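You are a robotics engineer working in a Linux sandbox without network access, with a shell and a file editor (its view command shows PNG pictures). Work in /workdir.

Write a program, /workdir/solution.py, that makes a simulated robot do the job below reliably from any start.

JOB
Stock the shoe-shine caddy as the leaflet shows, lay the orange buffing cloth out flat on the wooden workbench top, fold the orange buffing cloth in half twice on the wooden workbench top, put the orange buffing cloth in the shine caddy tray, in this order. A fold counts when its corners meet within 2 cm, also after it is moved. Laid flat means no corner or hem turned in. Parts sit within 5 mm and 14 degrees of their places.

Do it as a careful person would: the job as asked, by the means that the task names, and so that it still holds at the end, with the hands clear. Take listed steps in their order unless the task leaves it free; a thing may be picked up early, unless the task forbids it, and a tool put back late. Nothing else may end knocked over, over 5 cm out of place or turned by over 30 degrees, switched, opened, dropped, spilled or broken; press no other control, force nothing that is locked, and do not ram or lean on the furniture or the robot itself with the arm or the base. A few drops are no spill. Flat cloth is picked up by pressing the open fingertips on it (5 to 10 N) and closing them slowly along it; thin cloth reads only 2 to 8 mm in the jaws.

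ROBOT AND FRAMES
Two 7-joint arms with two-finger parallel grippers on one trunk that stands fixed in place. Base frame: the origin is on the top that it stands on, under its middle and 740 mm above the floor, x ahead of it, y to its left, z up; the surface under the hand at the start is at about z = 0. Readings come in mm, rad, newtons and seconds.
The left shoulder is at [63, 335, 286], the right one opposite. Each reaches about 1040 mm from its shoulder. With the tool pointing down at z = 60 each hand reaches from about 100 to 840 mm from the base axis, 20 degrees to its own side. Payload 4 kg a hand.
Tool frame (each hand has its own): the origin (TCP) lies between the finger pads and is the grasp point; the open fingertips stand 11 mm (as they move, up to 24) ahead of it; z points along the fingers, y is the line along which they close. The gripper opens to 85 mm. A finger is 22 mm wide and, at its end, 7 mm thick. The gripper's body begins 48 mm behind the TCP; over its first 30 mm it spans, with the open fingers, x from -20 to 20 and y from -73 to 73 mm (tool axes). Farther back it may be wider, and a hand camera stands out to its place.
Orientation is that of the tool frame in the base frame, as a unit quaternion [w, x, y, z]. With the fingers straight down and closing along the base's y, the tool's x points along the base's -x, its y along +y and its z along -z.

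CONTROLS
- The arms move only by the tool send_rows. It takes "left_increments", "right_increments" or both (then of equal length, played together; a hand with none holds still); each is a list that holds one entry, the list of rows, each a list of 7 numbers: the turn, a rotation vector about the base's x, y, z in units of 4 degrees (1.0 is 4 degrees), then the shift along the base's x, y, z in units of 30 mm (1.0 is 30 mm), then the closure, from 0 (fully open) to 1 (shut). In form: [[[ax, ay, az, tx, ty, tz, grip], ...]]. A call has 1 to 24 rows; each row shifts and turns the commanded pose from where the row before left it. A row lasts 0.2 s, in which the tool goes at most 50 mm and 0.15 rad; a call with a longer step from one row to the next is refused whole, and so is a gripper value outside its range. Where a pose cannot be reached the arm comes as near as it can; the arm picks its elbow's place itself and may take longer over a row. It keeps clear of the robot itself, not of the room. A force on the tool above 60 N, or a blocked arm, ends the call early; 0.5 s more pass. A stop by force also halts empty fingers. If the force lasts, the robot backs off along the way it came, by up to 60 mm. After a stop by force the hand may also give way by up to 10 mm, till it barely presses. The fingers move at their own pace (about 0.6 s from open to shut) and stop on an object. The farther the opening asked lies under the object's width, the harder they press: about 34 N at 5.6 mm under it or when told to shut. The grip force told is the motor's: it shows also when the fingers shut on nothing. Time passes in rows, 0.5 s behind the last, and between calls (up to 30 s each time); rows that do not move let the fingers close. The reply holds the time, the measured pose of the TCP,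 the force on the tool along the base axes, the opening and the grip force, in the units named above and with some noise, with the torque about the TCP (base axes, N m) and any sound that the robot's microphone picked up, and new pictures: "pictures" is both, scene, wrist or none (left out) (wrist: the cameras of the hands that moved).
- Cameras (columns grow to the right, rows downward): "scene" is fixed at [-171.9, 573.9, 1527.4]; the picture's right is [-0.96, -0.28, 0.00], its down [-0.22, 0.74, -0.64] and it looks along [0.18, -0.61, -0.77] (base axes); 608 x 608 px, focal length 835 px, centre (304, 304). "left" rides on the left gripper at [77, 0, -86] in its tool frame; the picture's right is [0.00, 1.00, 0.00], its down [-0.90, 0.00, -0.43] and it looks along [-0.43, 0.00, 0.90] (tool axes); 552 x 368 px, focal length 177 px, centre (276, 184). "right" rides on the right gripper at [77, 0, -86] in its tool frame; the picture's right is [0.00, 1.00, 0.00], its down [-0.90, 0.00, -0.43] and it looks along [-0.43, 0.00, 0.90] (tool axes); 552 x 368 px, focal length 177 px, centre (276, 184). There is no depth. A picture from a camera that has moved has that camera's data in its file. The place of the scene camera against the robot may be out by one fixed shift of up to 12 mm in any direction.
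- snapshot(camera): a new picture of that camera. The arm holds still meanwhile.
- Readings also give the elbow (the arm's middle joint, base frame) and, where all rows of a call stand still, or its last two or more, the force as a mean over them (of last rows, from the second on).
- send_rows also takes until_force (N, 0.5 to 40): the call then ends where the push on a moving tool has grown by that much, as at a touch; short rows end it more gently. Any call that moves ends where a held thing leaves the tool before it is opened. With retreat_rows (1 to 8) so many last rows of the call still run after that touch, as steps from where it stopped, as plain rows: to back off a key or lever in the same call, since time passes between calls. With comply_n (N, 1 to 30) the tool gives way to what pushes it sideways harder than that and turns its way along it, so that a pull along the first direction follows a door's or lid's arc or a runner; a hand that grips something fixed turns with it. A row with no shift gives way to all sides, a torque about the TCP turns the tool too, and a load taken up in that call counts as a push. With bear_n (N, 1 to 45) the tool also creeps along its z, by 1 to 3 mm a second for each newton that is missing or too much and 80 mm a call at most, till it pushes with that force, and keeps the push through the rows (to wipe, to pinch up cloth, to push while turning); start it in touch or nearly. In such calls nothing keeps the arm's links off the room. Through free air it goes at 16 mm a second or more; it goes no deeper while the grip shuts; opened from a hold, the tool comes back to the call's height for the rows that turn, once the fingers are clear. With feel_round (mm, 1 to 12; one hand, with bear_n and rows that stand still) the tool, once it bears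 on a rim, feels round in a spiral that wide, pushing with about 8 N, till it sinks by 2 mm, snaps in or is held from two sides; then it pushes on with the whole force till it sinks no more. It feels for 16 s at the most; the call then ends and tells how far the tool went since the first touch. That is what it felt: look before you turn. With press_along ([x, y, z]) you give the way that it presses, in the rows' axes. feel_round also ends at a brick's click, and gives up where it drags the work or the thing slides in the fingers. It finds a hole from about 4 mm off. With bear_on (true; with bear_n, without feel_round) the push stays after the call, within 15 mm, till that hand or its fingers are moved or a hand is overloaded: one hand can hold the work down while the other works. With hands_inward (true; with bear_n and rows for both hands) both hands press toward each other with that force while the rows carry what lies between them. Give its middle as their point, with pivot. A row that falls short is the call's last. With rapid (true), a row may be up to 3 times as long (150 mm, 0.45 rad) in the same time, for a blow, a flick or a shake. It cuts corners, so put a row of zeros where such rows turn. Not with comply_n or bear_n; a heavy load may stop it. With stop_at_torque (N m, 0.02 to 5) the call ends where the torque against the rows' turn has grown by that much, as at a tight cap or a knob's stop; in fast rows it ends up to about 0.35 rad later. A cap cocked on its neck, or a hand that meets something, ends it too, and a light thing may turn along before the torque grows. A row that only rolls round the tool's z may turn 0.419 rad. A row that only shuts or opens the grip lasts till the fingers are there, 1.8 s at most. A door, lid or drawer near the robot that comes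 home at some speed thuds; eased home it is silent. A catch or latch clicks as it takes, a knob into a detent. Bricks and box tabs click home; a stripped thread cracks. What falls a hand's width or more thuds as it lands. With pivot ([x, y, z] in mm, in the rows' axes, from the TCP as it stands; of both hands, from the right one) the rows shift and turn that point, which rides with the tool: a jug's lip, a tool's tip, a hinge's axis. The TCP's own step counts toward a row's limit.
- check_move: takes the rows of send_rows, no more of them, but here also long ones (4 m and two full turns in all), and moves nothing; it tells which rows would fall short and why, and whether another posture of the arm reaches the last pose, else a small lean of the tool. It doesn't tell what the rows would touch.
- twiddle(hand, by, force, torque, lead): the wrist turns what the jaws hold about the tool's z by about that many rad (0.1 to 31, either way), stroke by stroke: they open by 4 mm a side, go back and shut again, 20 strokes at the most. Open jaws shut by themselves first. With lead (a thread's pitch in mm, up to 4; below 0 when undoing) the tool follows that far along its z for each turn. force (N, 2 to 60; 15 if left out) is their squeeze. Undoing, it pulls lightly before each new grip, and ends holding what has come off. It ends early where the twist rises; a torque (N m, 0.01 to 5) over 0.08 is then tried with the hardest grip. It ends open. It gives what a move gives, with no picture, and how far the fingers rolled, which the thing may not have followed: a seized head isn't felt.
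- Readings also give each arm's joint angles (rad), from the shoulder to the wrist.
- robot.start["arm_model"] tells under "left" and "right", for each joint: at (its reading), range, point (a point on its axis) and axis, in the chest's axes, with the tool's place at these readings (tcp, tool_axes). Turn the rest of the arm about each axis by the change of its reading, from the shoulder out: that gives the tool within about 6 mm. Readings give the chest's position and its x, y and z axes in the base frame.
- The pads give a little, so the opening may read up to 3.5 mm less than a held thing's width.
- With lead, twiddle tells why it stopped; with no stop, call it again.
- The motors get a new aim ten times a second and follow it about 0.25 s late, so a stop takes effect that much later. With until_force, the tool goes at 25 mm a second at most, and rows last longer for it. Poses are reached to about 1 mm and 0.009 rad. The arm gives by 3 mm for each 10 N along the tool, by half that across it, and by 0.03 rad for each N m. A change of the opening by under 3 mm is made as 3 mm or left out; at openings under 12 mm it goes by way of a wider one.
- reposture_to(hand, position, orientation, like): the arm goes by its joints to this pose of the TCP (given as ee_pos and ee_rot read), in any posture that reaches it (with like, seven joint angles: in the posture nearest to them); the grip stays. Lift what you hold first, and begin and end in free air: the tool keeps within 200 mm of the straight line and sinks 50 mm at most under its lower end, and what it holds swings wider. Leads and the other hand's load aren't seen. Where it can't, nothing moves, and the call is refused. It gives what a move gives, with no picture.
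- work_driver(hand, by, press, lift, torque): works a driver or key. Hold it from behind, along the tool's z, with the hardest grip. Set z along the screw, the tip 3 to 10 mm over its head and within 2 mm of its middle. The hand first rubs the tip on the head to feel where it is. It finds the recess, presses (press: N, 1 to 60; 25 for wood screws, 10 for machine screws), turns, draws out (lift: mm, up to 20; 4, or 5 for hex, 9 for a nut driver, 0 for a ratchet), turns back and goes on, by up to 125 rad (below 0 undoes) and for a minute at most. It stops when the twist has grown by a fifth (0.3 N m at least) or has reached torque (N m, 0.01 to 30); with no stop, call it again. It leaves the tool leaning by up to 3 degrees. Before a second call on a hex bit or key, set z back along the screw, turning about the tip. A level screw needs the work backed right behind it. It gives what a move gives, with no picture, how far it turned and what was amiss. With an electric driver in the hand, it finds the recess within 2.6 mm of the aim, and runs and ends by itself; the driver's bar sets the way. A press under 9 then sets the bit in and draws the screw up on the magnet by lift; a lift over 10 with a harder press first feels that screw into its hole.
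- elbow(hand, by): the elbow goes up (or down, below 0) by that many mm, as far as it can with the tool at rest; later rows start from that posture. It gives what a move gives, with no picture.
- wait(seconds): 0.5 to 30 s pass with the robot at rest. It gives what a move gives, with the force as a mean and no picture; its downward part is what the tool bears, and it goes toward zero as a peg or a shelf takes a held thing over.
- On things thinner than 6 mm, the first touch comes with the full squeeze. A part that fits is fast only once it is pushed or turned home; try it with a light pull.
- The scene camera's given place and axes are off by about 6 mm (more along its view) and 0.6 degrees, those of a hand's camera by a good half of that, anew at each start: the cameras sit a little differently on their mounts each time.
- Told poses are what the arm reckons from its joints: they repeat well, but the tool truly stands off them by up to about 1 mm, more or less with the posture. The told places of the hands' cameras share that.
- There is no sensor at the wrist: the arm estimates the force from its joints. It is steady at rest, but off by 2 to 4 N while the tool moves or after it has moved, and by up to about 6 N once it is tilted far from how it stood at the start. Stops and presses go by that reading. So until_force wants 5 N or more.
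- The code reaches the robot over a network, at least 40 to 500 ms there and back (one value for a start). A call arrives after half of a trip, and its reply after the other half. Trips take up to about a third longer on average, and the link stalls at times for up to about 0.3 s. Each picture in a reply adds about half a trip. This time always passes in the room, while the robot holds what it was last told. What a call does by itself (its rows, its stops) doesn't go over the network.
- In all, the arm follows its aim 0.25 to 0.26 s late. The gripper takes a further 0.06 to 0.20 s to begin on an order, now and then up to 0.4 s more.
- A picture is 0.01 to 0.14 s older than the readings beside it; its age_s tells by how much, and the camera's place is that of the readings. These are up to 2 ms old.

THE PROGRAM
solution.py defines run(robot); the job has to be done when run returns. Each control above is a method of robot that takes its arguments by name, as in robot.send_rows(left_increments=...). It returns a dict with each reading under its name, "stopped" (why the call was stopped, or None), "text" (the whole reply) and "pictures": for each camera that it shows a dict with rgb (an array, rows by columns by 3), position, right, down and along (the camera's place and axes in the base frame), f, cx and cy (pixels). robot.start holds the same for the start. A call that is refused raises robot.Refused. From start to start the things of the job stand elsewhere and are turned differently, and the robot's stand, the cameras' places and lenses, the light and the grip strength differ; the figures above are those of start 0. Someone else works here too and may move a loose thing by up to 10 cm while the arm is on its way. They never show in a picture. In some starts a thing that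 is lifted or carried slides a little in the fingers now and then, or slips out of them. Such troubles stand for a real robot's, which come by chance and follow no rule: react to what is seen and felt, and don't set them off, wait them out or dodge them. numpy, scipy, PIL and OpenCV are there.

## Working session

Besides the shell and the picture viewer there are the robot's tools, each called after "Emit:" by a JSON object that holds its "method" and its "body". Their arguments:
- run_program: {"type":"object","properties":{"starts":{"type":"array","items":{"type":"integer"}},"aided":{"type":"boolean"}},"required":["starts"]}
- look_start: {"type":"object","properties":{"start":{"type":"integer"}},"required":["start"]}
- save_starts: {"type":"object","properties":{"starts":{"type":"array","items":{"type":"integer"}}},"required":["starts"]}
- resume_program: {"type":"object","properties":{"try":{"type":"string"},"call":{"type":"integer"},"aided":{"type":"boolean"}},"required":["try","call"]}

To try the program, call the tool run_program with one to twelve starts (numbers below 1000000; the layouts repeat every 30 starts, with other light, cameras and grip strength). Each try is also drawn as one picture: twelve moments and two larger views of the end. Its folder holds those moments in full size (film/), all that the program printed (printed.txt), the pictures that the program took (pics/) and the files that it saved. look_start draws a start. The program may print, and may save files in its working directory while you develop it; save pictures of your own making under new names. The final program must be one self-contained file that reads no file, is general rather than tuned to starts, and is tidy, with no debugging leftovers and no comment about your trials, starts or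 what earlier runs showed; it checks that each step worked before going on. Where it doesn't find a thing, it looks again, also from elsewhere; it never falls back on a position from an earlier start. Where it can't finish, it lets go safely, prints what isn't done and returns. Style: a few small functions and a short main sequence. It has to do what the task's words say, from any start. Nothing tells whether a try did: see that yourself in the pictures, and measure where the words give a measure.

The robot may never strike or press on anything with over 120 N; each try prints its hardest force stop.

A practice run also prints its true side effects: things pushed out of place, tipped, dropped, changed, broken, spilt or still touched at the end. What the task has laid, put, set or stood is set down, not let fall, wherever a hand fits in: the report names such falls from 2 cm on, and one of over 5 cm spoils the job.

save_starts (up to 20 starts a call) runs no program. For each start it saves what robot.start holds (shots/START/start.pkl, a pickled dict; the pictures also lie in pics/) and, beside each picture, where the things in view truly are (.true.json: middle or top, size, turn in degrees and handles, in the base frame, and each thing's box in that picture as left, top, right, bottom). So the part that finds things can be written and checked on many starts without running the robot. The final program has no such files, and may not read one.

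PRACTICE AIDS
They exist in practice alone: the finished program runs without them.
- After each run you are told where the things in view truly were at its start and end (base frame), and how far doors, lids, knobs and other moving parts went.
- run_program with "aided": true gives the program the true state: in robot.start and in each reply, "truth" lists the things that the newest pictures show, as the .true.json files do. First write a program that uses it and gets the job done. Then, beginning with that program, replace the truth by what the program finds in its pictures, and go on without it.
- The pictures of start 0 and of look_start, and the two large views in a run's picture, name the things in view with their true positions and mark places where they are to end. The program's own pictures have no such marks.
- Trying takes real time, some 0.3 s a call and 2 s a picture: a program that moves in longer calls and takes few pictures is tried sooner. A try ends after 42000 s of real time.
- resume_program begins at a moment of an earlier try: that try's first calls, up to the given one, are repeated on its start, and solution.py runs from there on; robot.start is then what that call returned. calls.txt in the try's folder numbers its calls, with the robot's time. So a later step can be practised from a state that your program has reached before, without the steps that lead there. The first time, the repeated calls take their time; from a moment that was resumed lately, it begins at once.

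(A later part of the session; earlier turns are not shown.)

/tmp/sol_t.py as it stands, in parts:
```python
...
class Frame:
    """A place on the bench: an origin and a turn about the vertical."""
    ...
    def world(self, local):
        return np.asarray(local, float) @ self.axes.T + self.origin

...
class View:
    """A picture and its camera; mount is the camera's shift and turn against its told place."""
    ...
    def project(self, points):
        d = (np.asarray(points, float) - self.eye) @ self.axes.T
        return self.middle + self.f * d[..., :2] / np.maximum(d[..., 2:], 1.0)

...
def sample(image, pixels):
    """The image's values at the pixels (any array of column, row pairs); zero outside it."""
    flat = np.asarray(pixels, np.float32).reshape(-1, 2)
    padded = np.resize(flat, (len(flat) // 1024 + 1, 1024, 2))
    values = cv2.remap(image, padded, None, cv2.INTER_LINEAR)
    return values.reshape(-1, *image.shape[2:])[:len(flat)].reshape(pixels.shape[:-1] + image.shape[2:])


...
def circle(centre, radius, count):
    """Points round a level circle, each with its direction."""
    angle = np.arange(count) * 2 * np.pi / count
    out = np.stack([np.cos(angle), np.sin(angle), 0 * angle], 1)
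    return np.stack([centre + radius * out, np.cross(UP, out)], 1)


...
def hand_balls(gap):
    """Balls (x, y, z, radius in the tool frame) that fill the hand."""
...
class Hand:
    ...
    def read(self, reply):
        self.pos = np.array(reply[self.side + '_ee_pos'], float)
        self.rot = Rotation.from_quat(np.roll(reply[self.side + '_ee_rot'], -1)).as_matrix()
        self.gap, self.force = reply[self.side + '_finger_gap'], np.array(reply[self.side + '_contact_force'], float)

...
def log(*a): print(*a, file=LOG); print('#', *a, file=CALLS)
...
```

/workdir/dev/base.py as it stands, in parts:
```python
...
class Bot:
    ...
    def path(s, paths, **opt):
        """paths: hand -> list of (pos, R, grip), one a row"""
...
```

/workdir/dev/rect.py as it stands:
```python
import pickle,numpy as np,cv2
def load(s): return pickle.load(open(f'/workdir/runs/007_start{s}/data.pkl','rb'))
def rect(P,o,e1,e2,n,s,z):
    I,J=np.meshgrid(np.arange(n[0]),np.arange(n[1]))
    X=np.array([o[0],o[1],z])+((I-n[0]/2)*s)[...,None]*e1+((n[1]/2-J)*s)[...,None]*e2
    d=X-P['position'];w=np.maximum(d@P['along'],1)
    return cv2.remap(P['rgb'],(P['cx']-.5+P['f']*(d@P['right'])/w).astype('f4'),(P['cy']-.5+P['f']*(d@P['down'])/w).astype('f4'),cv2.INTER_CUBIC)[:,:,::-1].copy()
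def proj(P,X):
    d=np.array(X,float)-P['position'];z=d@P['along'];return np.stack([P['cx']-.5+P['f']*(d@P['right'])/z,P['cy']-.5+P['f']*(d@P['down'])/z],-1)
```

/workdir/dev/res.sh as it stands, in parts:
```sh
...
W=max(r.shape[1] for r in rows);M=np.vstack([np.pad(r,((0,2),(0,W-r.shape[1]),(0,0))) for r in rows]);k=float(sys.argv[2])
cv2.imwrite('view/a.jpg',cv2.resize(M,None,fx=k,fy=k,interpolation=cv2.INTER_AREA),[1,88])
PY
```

View /workdir/start0/pics/000_scene.png

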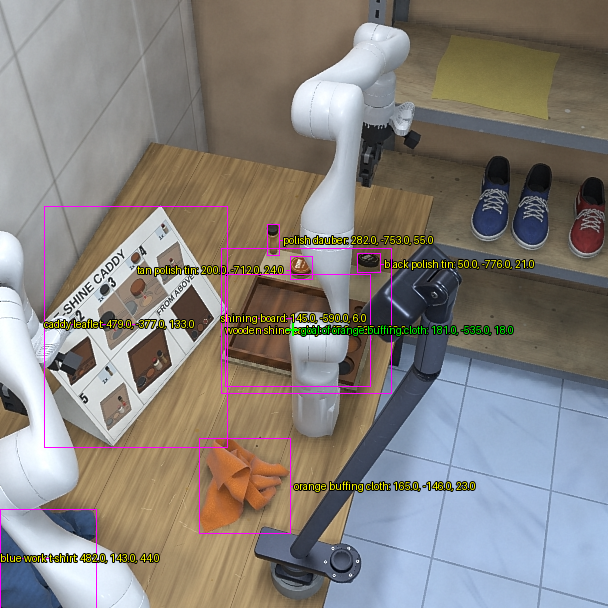

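```bash
cd /workdir; cat dev/s1.py; python3 - <<'E'
import sys;sys.path.insert(0,'dev')
from rect import *
D,T=load(1)
for d in D: print(d['tag'],d['side'],np.round(d['pos']),np.round(d['rot'][:,2],2),np.round(d['rot'][:,0],2),d['gap'])
for k,t in T.items(): print(k,{a:b for a,b in t.items() if a not in('name','box')})
ims=[]
for s in [1,2,3,6,12,14,16,18,20,22,23,26]:
    D,T=load(s);d=[d for d in D if d['tag']=='survey'][0];im=d['pic']['rgb'][:230,:,::-1].copy();cv2.putText(im,str(s),(4,20),0,.7,(0,255,0),2);ims.append(im)
cv2.imwrite('view/a.jpg',np.vstack([np.hstack(ims[i:i+3]) for i in range(0,12,3)]),[1,90])
E
```

```text
def run(robot):
    import pickle
    b = Bot(robot); D = []; T = {}
    def shot(h, tag, p, R):
        r = b.transit({h: (p, R, 0)}, pictures='wrist')
        for t in r['truth']: T[t['name']] = t
        D.append(dict(tag=tag, side=h, pic=r['pictures'][h], pos=b.pos(h), rot=b.rot(h), gap=r[h + '_finger_gap'], q=r[h + '_joint angles']))
        e = np.linalg.norm(b.pos(h) - p)
        if e > 3: print('short', tag, e, r[h + '_joint angles'])
    b.go({h: ([*b.pos(h)[:2], 400], None, 0) for h in ('left', 'right')})
    b.transit({'left': ([300, 250, 400], down(90), 0)})
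    shot('right', 'survey', [300, -620, 430], down(90))
    c = T['wooden shine caddy']; a = c['yaw']; e1 = np.array([np.cos(np.radians(a)), np.sin(np.radians(a)), 0]); e2 = np.array([-e1[1], e1[0], 0]); o = np.array([*c['centre'][:2], 0])
    at = lambda u, v, z: o + u * e1 + v * e2 + [0, 0, z]
    shot('right', 'parts0', at(230, 110, 300), down(a + 180))
    shot('right', 'parts1', at(230, -90, 230), down(a + 180))
    for n in ('black polish tin', 'tan polish tin', 'leather cream bottle', 'polish dauber'):
        p = np.array(T[n]['centre']); z = 150
        shot('right', n + '0', [p[0], p[1], z], down(a + 180))
        shot('right', n + '1', [p[0], p[1], z], down(a + 180 + (70 if (p - o) @ e2 < 100 else -70)))
    shot('right', 'wells0', at(50, -110, 140), down(a + 180, 10))
    shot('right', 'wells1', at(20, -130, 170), down(a + 100, 0))
    shot('right', 'wells2', at(30, -70, 170), down(a + 260, 0))
    b.move('right', [*b.pos('right')[:2], 400])
    b.transit({'right': ([300, -600, 400], down(120), 0)})
    shot('left', 'bench0', [250, 130, 420], down(0))
    shot('left', 'bench1', [230, -100, 400], down(0))
    shot('left', 'bench2', [200, -100, 400], down(90))
    b.transit({'left': ([300, 250, 400], down(90), 0)})
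    shot('right', 'bench3', [300, -250, 420], down(180))
    shot('right', 'bench4', [230, -100, 400], down(180))
    pickle.dump((D, T), open('data.pkl', 'wb'))
survey right [ 300. -620.  430.] [-0.  0. -1.] [ 0.01 -1.   -0.  ] 85.1
parts0 right [ 255. -765.  300.] [ 0. -0. -1.] [-0. -1.  0.] 85.1
parts1 right [  55. -766.  231.] [ 0. -0. -1.] [-0. -1.  0.] 85.1
black polish tin0 right [   8. -728.  149.] [ 0.  0. -1.] [ 0. -1. -0.] 85.1
black polish tin1 right [   8. -727.  149.] [-0.01 -0.   -1.  ] [ 0.94 -0.34 -0.01] 85.1
tan polish tin0 right [  93. -729.  150.] [-0. -0. -1.] [ 0. -1.  0.] 85.1
tan polish tin1 right [  93. -728.  151.] [ 0.  0. -1.] [ 0.94 -0.34 -0.  ] 85.1
leather cream bottle0 right [ 110. -808.  150.] [-0.  0. -1.] [-0. -1. -0.] 85.1
leather cream bottle1 right [ 110. -806.  149.] [-0. -0. -1.] [ 0.94 -0.35  0.  ] 85.1
polish dauber0 right [ 342. -722.  151.] [ 0.01 -0.   -1.  ] [-0. -1.  0.] 85.1
polish dauber1 right [ 343. -722.  150.] [ 0.  0. -1.] [-0.94 -0.34 -0.  ] 85.1
wells0 right [  35. -585.  140.] [-0.01  0.18 -0.98] [-0.   -0.98 -0.18] 85.1
wells1 right [  15. -554.  170.] [-0. -0. -1.] [-0.98 -0.17  0.  ] 85.1
wells2 right [  76. -564.  170.] [-0.   -0.01 -1.  ] [ 0.99 -0.17 -0.  ] 85.1
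bench0 left [250. 130. 420.] [-0.  0. -1.] [-1.  0.  0.] 85.1
bench1 left [ 231. -100.  400.] [ 0.  0. -1.] [-1.  0.  0.] 85.1
bench2 left [200. -99. 400.] [-0. -0. -1.] [ 0.01 -1.   -0.  ] 85.1
bench3 right [ 302. -251.  419.] [-0. -0. -1.] [ 1. -0.  0.] 85.1
bench4 right [230. -98. 400.] [ 0.   -0.01 -1.  ] [ 1. -0.  0.] 85.1
black polish tin {'centre': [8.0, -728.0, 24.0], 'size': [54.0, 54.0, 24.0], 'yaw': -45.0, 'tilt': 0, 'foot_top_z': [12.0, 36.0]}
tan polish tin {'centre': [93.0, -728.0, 24.0], 'size': [54.0, 54.0, 24.0], 'yaw': 13.0, 'tilt': 0, 'foot_top_z': [12.0, 36.0]}
leather cream bottle {'centre': [110.0, -807.0, 36.0], 'size': [36.0, 36.0, 71.0], 'yaw': 30.0, 'tilt': 0, 'foot_top_z': [0.0, 71.0]}
polish dauber {'centre': [343.0, -722.0, 13.0], 'size': [28.0, 28.0, 86.0], 'yaw': 95.0, 'tilt': 86, 'foot_top_z': [-10.0, 35.0]}
orange buffing cloth {'centre': [244.0, -180.0, 19.0], 'corners': [[337.0, -205.0, 13.0], [268.0, -67.0, 2.0], [143.0, -215.0, 11.0], [215.0, -240.0, 12.0]], 'top_z': 70.0, 'own_corners': [[196.0, -141.0, 1.0], [143.0, -215.0, 11.0], [290.0, -169.0, 1.0], [268.0, -67.0, 2.0]], 'lies_open': 0.23}
wooden workbench top {'top': [340.0, -340.0, 0.0], 'size': [1450.0, 790.0], 'yaw': -90.0}
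shine caddy tray {'top': [181.0, -535.0, 18.0], 'size': [210.0, 206.0], 'yaw': -90.0}
blue work t-shirt {'centre': [482.0, 143.0, 44.0], 'corners': [[567.0, 42.0, 2.0], [545.0, 218.0, 61.0], [392.0, 214.0, 3.0], [417.0, -5.0, 7.0]], 'top_z': 144.0, 'own_corners': [[388.0, 135.0, 4.0], [492.0, 162.0, 2.0], [401.0, 14.0, 12.0], [413.0, 202.0, 1.0]], 'lies_open': 0.12, 'neck': [592.0, 111.0, 4.0]}
wooden shine caddy {'centre': [145.0, -535.0, 28.0], 'size': [224.0, 292.0, 32.0], 'yaw': -90.0, 'tilt': 0, 'foot_top_z': [12.0, 44.0]}
shining board {'centre': [145.0, -590.0, 6.0], 'size': [350.0, 310.0, 12.0], 'yaw': -90.0, 'tilt': 0, 'foot_top_z': [0.0, 12.0]}
caddy leaflet {'centre': [500.0, -375.0, 133.0], 'size': [420.0, 193.0, 265.0], 'yaw': -94.0, 'tilt': 0, 'foot_top_z': [0.0, 265.0]}
```

View /workdir/view/a.jpg

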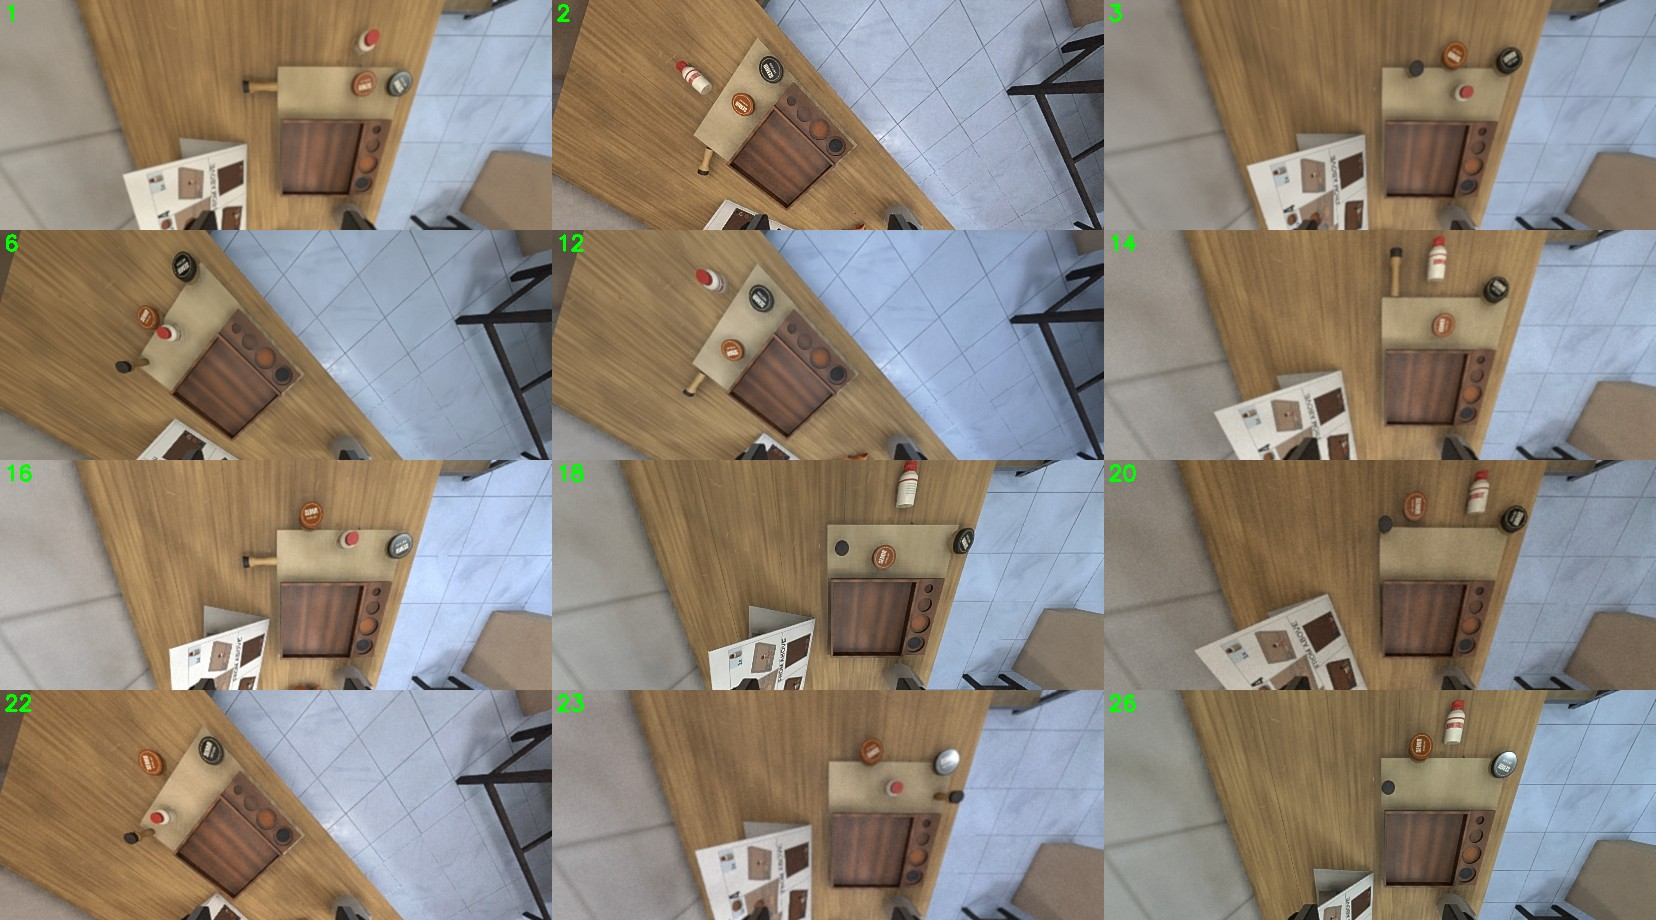

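```bash
cd /workdir; python3 - <<'E'
import sys;sys.path.insert(0,'dev')
from rect import *
rows=[]
for n in ('black polish tin','tan polish tin','leather cream bottle','polish dauber'):
    r=[]
    for s in [1,2,3,6,14,18,20,23,26]:
        D,T=load(s);d=[d for d in D if d['tag']==n+'0'][0];p=proj(d['pic'],T[n]['centre'])
        im=cv2.getRectSubPix(d['pic']['rgb'],(90,90),tuple(map(float,p)))[:,:,::-1];r.append(cv2.resize(im,None,fx=2,fy=2,interpolation=cv2.INTER_CUBIC))
    rows.append(np.hstack(r))
cv2.imwrite('view/a.jpg',np.vstack(rows),[1,90])
import json,glob
for s in list(range(30))+[40]:
    if s==10: continue
    T={}
    for f in glob.glob(f'shots/{s}/pics/*.true.json'):
        j=json.load(open(f))
        for t in (j if isinstance(j,list) else j.get('things',[])): T[t['name']]=t
    print(s,[(n[:3],[int(x) for x in T[n]['centre']],T[n].get('tilt')) for n in ('black polish tin','tan polish tin','leather cream bottle','polish dauber') if n in T])
E
```

```text
0 [('bla', [50, -776, 21], 22), ('tan', [200, -712, 24], 0), ('lea', [117, -712, 48], 0), ('pol', [282, -753, 55], 0)]
1 [('bla', [8, -728, 24], 0), ('tan', [93, -728, 24], 0), ('lea', [110, -807, 36], 0), ('pol', [343, -722, 13], 86)]
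2 [('bla', [435, -764, 24], 0), ('tan', [516, -690, 24], 0), ('lea', [631, -751, 18], 90), ('pol', [668, -535, 13], 86)]
3 [('bla', [13, -775, 21], 23), ('tan', [138, -784, 19], 17), ('lea', [117, -712, 48], 0), ('pol', [232, -752, 55], 0)]
4 [('bla', [-7, -734, 24], 0), ('tan', [171, -735, 24], 0), ('lea', [101, -732, 48], 0), ('pol', [260, -726, 55], 0)]
5 [('bla', [-2, -763, 24], 0), ('tan', [172, -764, 24], 0), ('lea', [78, -786, 36], 0), ('pol', [293, -745, 55], 0)]
6 [('bla', [494, -815, 21], 22), ('tan', [602, -718, 19], 17), ('lea', [545, -688, 48], 0), ('pol', [649, -617, 55], 0)]
7 [('bla', [52, -732, 24], 0), ('tan', [125, -794, 12], 0), ('lea', [158, -720, 48], 0), ('pol', [285, -720, 55], 0)]
8 [('bla', [5, -698, 24], 0), ('tan', [98, -798, 12], 0), ('lea', [93, -717, 48], 0), ('pol', [231, -811, 13], 86)]
9 [('bla', [36, -776, 21], 22), ('tan', [112, -725, 24], 0), ('lea', [215, -791, 36], 0), ('pol', [221, -690, 55], 0)]
11 [('bla', [46, -776, 21], 22), ('tan', [220, -779, 20], 20), ('lea', [117, -712, 48], 0), ('pol', [209, -682, 55], 0)]
12 [('bla', [459, -760, 24], 0), ('tan', [552, -648, 24], 0), ('lea', [560, -793, 36], 0), ('pol', [691, -554, 13], 86)]
13 [('bla', [-7, -694, 24], 0), ('tan', [200, -712, 24], 0), ('lea', [135, -785, 36], 0), ('pol', [261, -750, 55], 0)]
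14 [('bla', [37, -775, 21], 22), ('tan', [148, -704, 24], 0), ('lea', [178, -834, 18], 90), ('pol', [269, -810, 13], 86)]
15 [('bla', [68, -743, 24], 0), ('tan', [200, -712, 24], 0), ('lea', [169, -784, 36], 0), ('pol', [270, -712, 55], 0)]
16 [('bla', [5, -728, 24], 0), ('tan', [222, -789, 18], 15), ('lea', [140, -740, 48], 0), ('pol', [343, -697, 13], 86)]
17 [('bla', [16, -763, 24], 0), ('tan', [176, -726, 24], 0), ('lea', [206, -790, 36], 0), ('pol', [276, -687, 55], 0)]
18 [('bla', [-20, -729, 21], 23), ('tan', [163, -695, 24], 0), ('lea', [128, -834, 18], 90), ('pol', [270, -712, 55], 0)]
19 [('bla', [31, -778, 20], 20), ('tan', [200, -712, 24], 0), ('lea', [135, -814, 18], 90), ('pol', [287, -758, 55], 0)]
20 [('bla', [-5, -778, 20], 20), ('tan', [221, -803, 12], 0), ('lea', [83, -828, 18], 90), ('pol', [289, -758, 55], 0)]
21 [('bla', [24, -713, 24], 0), ('tan', [155, -806, 12], 0), ('lea', [131, -726, 48], 0), ('pol', [266, -763, 55], 0)]
22 [('bla', [448, -778, 24], 0), ('tan', [599, -757, 12], 0), ('lea', [584, -638, 48], 0), ('pol', [651, -592, 55], 0)]
23 [('bla', [24, -762, 24], 0), ('tan', [201, -781, 19], 18), ('lea', [147, -707, 48], 0), ('pol', [17, -689, 55], 0)]
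24 [('bla', [497, -811, 21], 22), ('tan', [581, -752, 12], 0), ('lea', [569, -624, 48], 0), ('pol', [644, -629, 55], 0)]
25 [('bla', [6, -742, 24], 0), ('tan', [199, -793, 12], 0), ('lea', [111, -835, 18], 90), ('pol', [345, -731, 13], 86)]
26 [('bla', [11, -748, 24], 0), ('tan', [209, -782, 19], 18), ('lea', [136, -829, 18], 90), ('pol', [284, -700, 55], 0)]
27 [('bla', [-2, -736, 24], 0), ('tan', [134, -718, 24], 0), ('lea', [172, -801, 36], 0), ('pol', [283, -698, 55], 0)]
28 [('bla', [35, -755, 24], 0), ('tan', [200, -712, 24], 0), ('lea', [108, -720, 48], 0), ('pol', [267, -739, 55], 0)]
29 [('bla', [456, -797, 24], 0), ('tan', [582, -745, 18], 15), ('lea', [613, -660, 48], 0), ('pol', [610, -571, 55], 0)]
40 [('bla', [4, -754, 24], 0), ('tan', [135, -725, 24], 0), ('lea', [142, -799, 36], 0), ('pol', [247, -808, 13], 86)]
```

View /workdir/view/a.jpg

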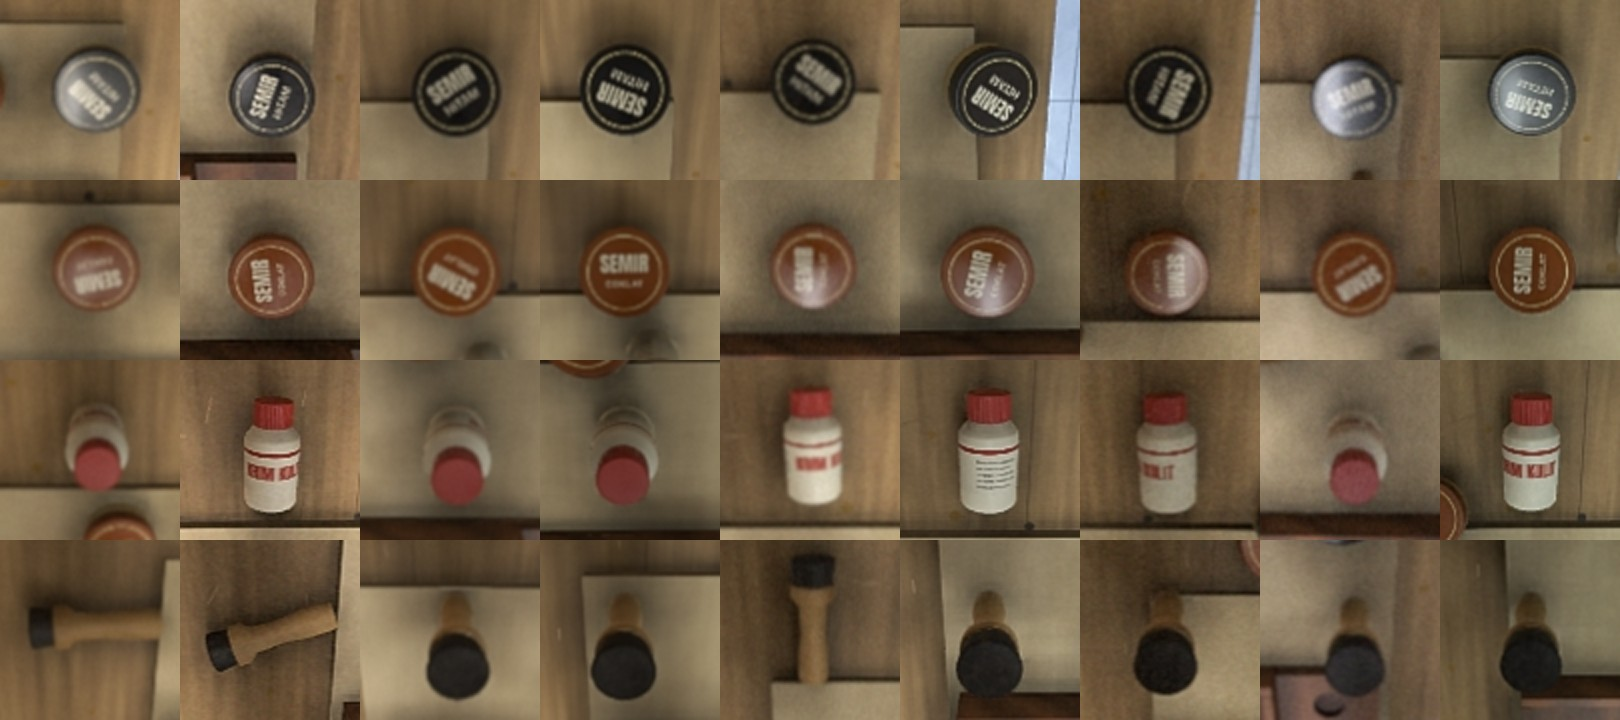

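```bash
cd /workdir; cat > dev/t_col.py <<'E'
import sys,pickle;sys.path.insert(0,'/workdir/dev')
from rect import load
for f in('p0_head','p1_view'): exec(open(f'/workdir/dev/{f}.py').read())
M=pickle.load(open('dev/mounts.pkl','rb'));SS=sorted(M)
def feat(rgb):
    l=np.log(cv2.GaussianBlur(rgb.astype('f4'),(0,0),0.7)+6);return np.stack([l[...,0]-l[...,1],l[...,1]-l[...,2],l[...,0]],-1)
S={}
for s in SS:
    D,T=load(s);c=T['wooden shine caddy'];C=Frame(*c['centre'][:2],np.radians(c['yaw']));L=T['caddy leaflet'];LF=Frame(*L['centre'][:2],np.radians(L['yaw']))
    w=[]
    for d in D:
        if d['side']!='right' or d['tag'] not in('survey','parts0','parts1','bench3','bench4'):continue
        V=View(d['pic'],M[s]);F=feat(V.rgb);f=F[:200].reshape(-1,3);m=(f[:,0]>.12)&(f[:,0]<.45)&(f[:,1]>.35)&(f[:,1]>1.4*f[:,0]);wood=np.median(f[m],0);w.append(wood)
        def add(n,P):
            px=V.project(P);ok=(px[:,0]>3)&(px[:,0]<548)&(px[:,1]>3)&(px[:,1]<200)
            if ok.any():S.setdefault(n,[]).append(sample(F,px[ok])-[0,0,wood[2]]);S.setdefault(n+'-w',[]).append(sample(F,px[ok])-wood)
        if d['tag'][:5]!='bench':
            add('tray',C.world([[u,v,18] for u in range(-80,81,20) for v in range(-40,120,20)]));add('block',C.world([[u,-141,28] for u in range(-100,101,10)]))
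            add('board',C.world([[120,v,12] for v in range(-100,100,10)]));add('wood',C.world([[u,v,0] for u in range(370,460,20) for v in range(-100,400,20)]))
            add('floor',C.world([[u,-400,0] for u in range(-100,200,20)]));add('wall',C.world([[u,620,0] for u in range(200,400,20)]))
            for n in('black polish tin','tan polish tin'): add(n,circle(np.array(T[n]['centre'])+[0,0,11],17,12)[:,0])
            for n,h in(('leather cream bottle',35),('polish dauber',42)):
                if T[n]['tilt']<5:add(n,circle(np.array(T[n]['centre'])+[0,0,h],7,6)[:,0])
                elif h==35:add('white',circle(np.array(T[n]['centre'])+[0,0,17],6,6)[:,0])
        else:
            add('leaf',LF.world([[x,-96+.577*z,z] for x in range(-200,201,20) for z in(8,)]));t=T['blue work t-shirt']
            add('shirt',circle(np.array(t['centre']),40,12)[:,0]);add('cloth',circle(np.array(T['orange buffing cloth']['centre']),25,12)[:,0])
    print(s,np.round(w,2).tolist())
for n,v in S.items():
    v=np.concatenate(v);print(f'{n:24s}',*[np.round(np.percentile(v[:,k],[3,25,50,75,97]),2) for k in range(3)])
E
python3 dev/t_col.py
```

```text
1 [[0.23999999463558197, 0.4000000059604645, 5.03000020980835], [0.23999999463558197, 0.4099999964237213, 5.099999904632568], [0.23999999463558197, 0.41999998688697815, 5.010000228881836], [0.23000000417232513, 0.4099999964237213, 5.110000133514404], [0.2199999988079071, 0.4000000059604645, 5.260000228881836]]
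2 [[0.25, 0.38999998569488525, 5.019999980926514], [0.23999999463558197, 0.3799999952316284, 5.159999847412109], [0.23999999463558197, 0.3799999952316284, 5.159999847412109], [0.23000000417232513, 0.3799999952316284, 5.150000095367432], [0.23000000417232513, 0.3700000047683716, 5.239999771118164]]
3 [[0.2199999988079071, 0.3700000047683716, 4.940000057220459], [0.23000000417232513, 0.3799999952316284, 4.949999809265137], [0.2199999988079071, 0.3799999952316284, 4.949999809265137], [0.2199999988079071, 0.3799999952316284, 5.059999942779541], [0.20999999344348907, 0.3700000047683716, 5.079999923706055]]
6 [[0.2199999988079071, 0.4000000059604645, 4.940000057220459], [0.2199999988079071, 0.3799999952316284, 5.0], [0.2199999988079071, 0.38999998569488525, 4.929999828338623], [0.20000000298023224, 0.3799999952316284, 5.079999923706055], [0.20000000298023224, 0.3700000047683716, 4.980000019073486]]
12 [[0.20000000298023224, 0.3499999940395355, 4.960000038146973], [0.2199999988079071, 0.38999998569488525, 4.75], [0.2199999988079071, 0.4000000059604645, 4.900000095367432], [0.1599999964237213, 0.3700000047683716, 4.639999866485596], [0.1899999976158142, 0.3499999940395355, 4.829999923706055]]
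14 [[0.2199999988079071, 0.3700000047683716, 4.989999771118164], [0.2199999988079071, 0.3799999952316284, 5.090000152587891], [0.2199999988079071, 0.3799999952316284, 5.0], [0.20999999344348907, 0.3799999952316284, 5.139999866485596], [0.20999999344348907, 0.3700000047683716, 5.159999847412109]]
16 [[0.20999999344348907, 0.36000001430511475, 5.119999885559082], [0.20999999344348907, 0.36000001430511475, 5.119999885559082], [0.20999999344348907, 0.3700000047683716, 5.070000171661377], [0.20999999344348907, 0.3700000047683716, 5.099999904632568], [0.20999999344348907, 0.36000001430511475, 5.050000190734863]]
18 [[0.20000000298023224, 0.36000001430511475, 4.929999828338623], [0.20000000298023224, 0.36000001430511475, 5.050000190734863], [0.20000000298023224, 0.3700000047683716, 4.980000019073486], [0.20000000298023224, 0.36000001430511475, 5.070000171661377], [0.20000000298023224, 0.36000001430511475, 5.019999980926514]]
20 [[0.23000000417232513, 0.38999998569488525, 4.849999904632568], [0.23000000417232513, 0.38999998569488525, 4.940000057220459], [0.23999999463558197, 0.4000000059604645, 4.909999847412109], [0.23000000417232513, 0.4000000059604645, 4.949999809265137], [0.2199999988079071, 0.3799999952316284, 5.059999942779541]]
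22 [[0.25999999046325684, 0.4000000059604645, 5.039999961853027], [0.25, 0.38999998569488525, 5.079999923706055], [0.25, 0.38999998569488525, 5.099999904632568], [0.23999999463558197, 0.3799999952316284, 5.190000057220459], [0.23999999463558197, 0.3799999952316284, 5.139999866485596]]
23 [[0.2199999988079071, 0.36000001430511475, 4.949999809265137], [0.2199999988079071, 0.36000001430511475, 5.010000228881836], [0.2199999988079071, 0.36000001430511475, 5.059999942779541], [0.2199999988079071, 0.36000001430511475, 5.0], [0.2199999988079071, 0.3499999940395355, 5.050000190734863]]
26 [[0.17000000178813934, 0.3700000047683716, 4.929999828338623], [0.17000000178813934, 0.3700000047683716, 4.900000095367432], [0.17000000178813934, 0.3700000047683716, 5.03000020980835], [0.17000000178813934, 0.3700000047683716, 5.0], [0.17000000178813934, 0.3700000047683716, 5.099999904632568]]
tray                     [0.18 0.24 0.27 0.3  0.35] [0.1  0.15 0.18 0.22 0.28] [-0.45 -0.29 -0.2  -0.13 -0.02]
tray-w                   [-0.02  0.02  0.05  0.07  0.11] [-0.26 -0.22 -0.19 -0.16 -0.12] [-0.45 -0.29 -0.2  -0.13 -0.02]
block                    [0.22 0.26 0.29 0.31 0.33] [0.14 0.22 0.25 0.27 0.32] [-0.3  -0.24 -0.2  -0.17 -0.12]
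block-w                  [0.02 0.05 0.07 0.08 0.1 ] [-0.23 -0.16 -0.12 -0.1  -0.06] [-0.3  -0.24 -0.2  -0.17 -0.12]
board                    [0.07 0.1  0.12 0.14 0.19] [0.17 0.22 0.24 0.26 0.29] [-0.35 -0.19 -0.12 -0.04  0.04]
board-w                  [-0.13 -0.11 -0.1  -0.09 -0.06] [-0.21 -0.15 -0.14 -0.12 -0.11] [-0.35 -0.19 -0.12 -0.04  0.04]
floor                    [-0.15 -0.11 -0.09 -0.08 -0.04] [-0.17 -0.14 -0.12 -0.1  -0.06] [-0.05  0.09  0.13  0.16  0.19]
floor-w                  [-0.33 -0.32 -0.31 -0.3  -0.27] [-0.56 -0.5  -0.49 -0.49 -0.46] [-0.05  0.09  0.13  0.16  0.19]
wall                     [0.   0.05 0.06 0.07 0.1 ] [0.02 0.06 0.08 0.09 0.12] [-0.17 -0.09 -0.05 -0.02  0.12]
wall-w                   [-0.19 -0.17 -0.16 -0.15 -0.14] [-0.37 -0.31 -0.3  -0.29 -0.27] [-0.17 -0.09 -0.05 -0.02  0.12]
black polish tin         [-0.06  0.    0.05  0.07  0.11] [-0.03  0.05  0.11  0.17  0.25] [-1.45 -1.01 -0.8  -0.53  0.04]
black polish tin-w       [-0.27 -0.2  -0.18 -0.16 -0.11] [-0.41 -0.33 -0.27 -0.22 -0.13] [-1.45 -1.01 -0.8  -0.53  0.04]
tan polish tin           [0.14 0.35 0.44 0.51 0.59] [0.12 0.32 0.44 0.56 0.76] [-0.26 -0.1  -0.02  0.05  0.27]
tan polish tin-w         [-0.08  0.14  0.22  0.29  0.38] [-0.28 -0.06  0.06  0.18  0.38] [-0.26 -0.1  -0.02  0.05  0.27]
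leather cream bottle     [0.59 0.7  0.75 0.82 0.97] [-0.01  0.06  0.09  0.13  0.21] [0.03 0.1  0.13 0.18 0.37]
leather cream bottle-w   [0.36 0.48 0.53 0.59 0.74] [-0.41 -0.31 -0.29 -0.26 -0.19] [0.03 0.1  0.13 0.18 0.37]
wood                     [0.16 0.2  0.22 0.24 0.27] [0.3  0.34 0.37 0.4  0.43] [-0.19 -0.05  0.01  0.05  0.17]
wood-w                   [-0.04 -0.01 -0.    0.01  0.02] [-0.09 -0.03 -0.01  0.01  0.03] [-0.19 -0.05  0.01  0.05  0.17]
leaf                     [-0.03  0.01  0.03  0.05  0.13] [-0.01  0.03  0.05  0.07  0.11] [-0.2   0.15  0.23  0.28  0.59]
leaf-w                   [-0.21 -0.19 -0.18 -0.17 -0.09] [-0.37 -0.33 -0.32 -0.31 -0.27] [-0.2   0.15  0.23  0.28  0.59]
shirt                    [-0.31 -0.26 -0.24 -0.21 -0.13] [-0.34 -0.3  -0.27 -0.25 -0.2 ] [-1.88 -1.11 -0.97 -0.85 -0.58]
shirt-w                  [-0.51 -0.47 -0.45 -0.43 -0.35] [-0.7  -0.66 -0.65 -0.63 -0.57] [-1.88 -1.11 -0.97 -0.85 -0.58]
cloth                    [0.42 0.51 0.55 0.59 0.65] [0.31 0.42 0.51 0.61 0.73] [-0.48 -0.1   0.    0.14  0.43]
cloth-w                  [0.22 0.3  0.34 0.38 0.43] [-0.05  0.04  0.14  0.24  0.35] [-0.48 -0.1   0.    0.14  0.43]
white                    [0.   0.07 0.16 0.23 0.42] [0.08 0.1  0.12 0.13 0.17] [0.02 0.23 0.28 0.36 0.47]
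white-w                  [-0.2  -0.14 -0.06  0.02  0.21] [-0.28 -0.27 -0.26 -0.24 -0.22] [0.02 0.23 0.28 0.36 0.47]
polish dauber            [-0.01  0.03  0.06  0.08  0.13] [-0.05  0.04  0.06  0.09  0.12] [-1.18 -0.88 -0.82 -0.78 -0.72]
polish dauber-w          [-0.22 -0.18 -0.16 -0.15 -0.12] [-0.4  -0.33 -0.32 -0.3  -0.28] [-1.18 -0.88 -0.82 -0.78 -0.72]
```

```bash
cd /workdir; python3 - <<'E'
import sys;sys.path.insert(0,'dev')
from rect import *
for s in (3,14):
    D,T=load(s);d=D[0];im=d['pic']['rgb'];print(im.dtype,im.shape,im.min(),im.max())
    for n,p in (('tray',[181,-535,18]),('wood',[400,-800,0]),('board',[230,-690,12]),('floor',[-300,-600,0]),('daub',np.array(T['polish dauber']['centre'])+[0,0,42])):
        x,y=proj(d['pic'],p).round().astype(int);print(n,x,y,im[y-1:y+2,x-1:x+2].mean((0,1)).round())
E
```

```text
uint8 (368, 552, 3) 0 241
tray 316 160 [121.  89.  70.]
wood 234 51 [136. 107.  73.]
board 303 102 [170. 152. 118.]
floor 484 138 [159. 174. 198.]
daub 310 69 [62. 58. 55.]
uint8 (368, 552, 3) 0 250
tray 316 161 [128.  94.  73.]
wood 234 52 [140. 112.  76.]
board 302 103 [174. 155. 120.]
floor 484 137 [169. 185. 210.]
daub 290 40 [156. 123.  80.]
```

```bash
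cd /workdir; python3 - <<'E'
import sys;sys.path.insert(0,'dev')
from rect import *
rows=[]
for s in (3,12,23):
    D,T=load(s);d=D[0];im=d['pic']['rgb'][:210,100:460]
    l=np.log(cv2.GaussianBlur(im.astype('f4'),(0,0),0.7)+6);a=l[...,0]-l[...,1];b=l[...,1]-l[...,2]
    g=lambda x,lo,hi:cv2.cvtColor(np.clip((x-lo)/(hi-lo)*255,0,255).astype('u1'),cv2.COLOR_GRAY2BGR)
    rows.append(np.hstack([im[:,:,::-1],g(a,-.1,.6),g(b,-.2,.6),g(a-.6*b,-.15,.3)]))
cv2.imwrite('view/a.png',np.vstack(rows))
E
```

```text
(no output)
```

View /workdir/view/a.png

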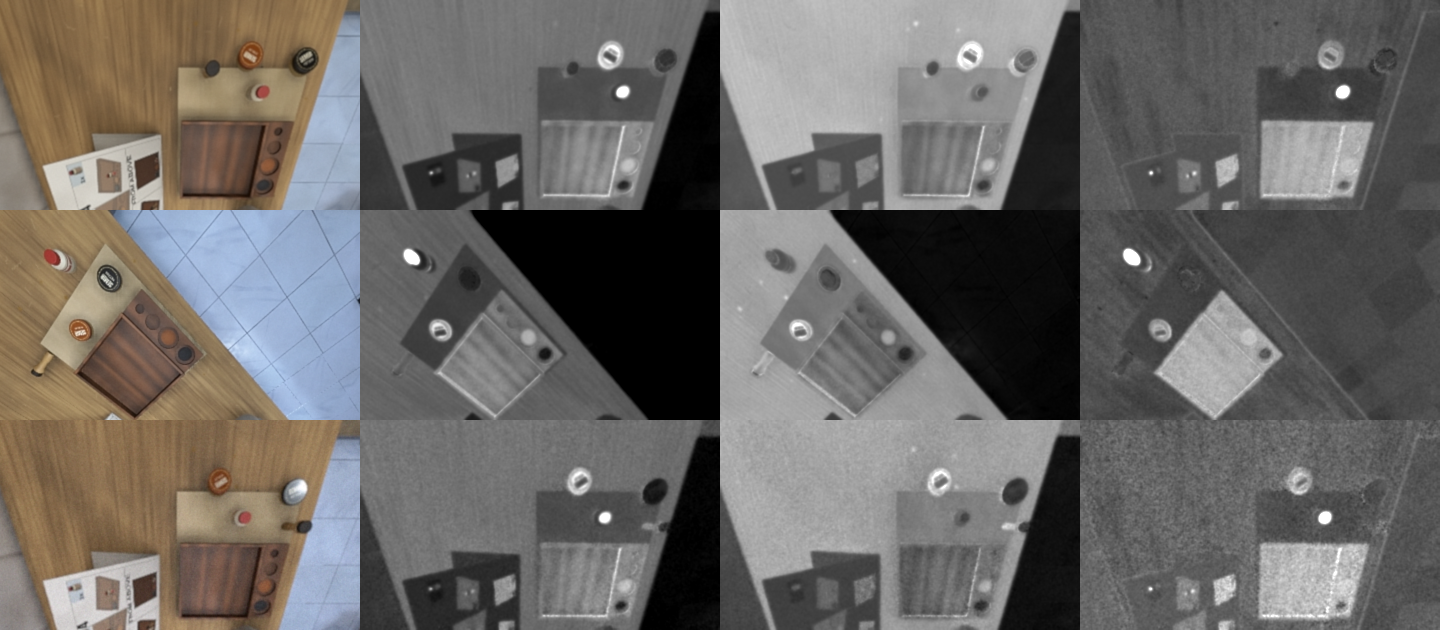

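```bash
cd /workdir; cat > dev/t_mask.py <<'E'
import sys,pickle;sys.path.insert(0,'/workdir/dev')
from rect import load
for f in('p0_head','p1_view','p2_arm'): exec(open(f'/workdir/dev/{f}.py').read())
M=pickle.load(open('dev/mounts.pkl','rb'));o=[]
for s,tag in((2,'wells0'),(14,'bench3'),(22,'bench4'),(22,'bench3')):
    D,T=load(s);d=[d for d in D if d['tag']==tag][0];V=View(d['pic'],M[s]);im=V.rgb[:,:,::-1].copy()
    if tag=='wells0':
      for b in hand_balls(85)[:15]:
        c=d['pos']+d['rot']@b[:3];z=(c-V.eye)@V.axes[2];p=V.project(c)
        if z>5:cv2.circle(im,tuple(p.round().astype(int).tolist()),int(V.f*b[3]/z),(0,255,0),1)
    o.append(im)
cv2.imwrite('view/a.jpg',cv2.resize(np.vstack([np.hstack(o[:2]),np.hstack(o[2:])]),None,fx=1.3,fy=1.3),[1,90])
E
python3 dev/t_mask.py
```

```text
(no output)
```

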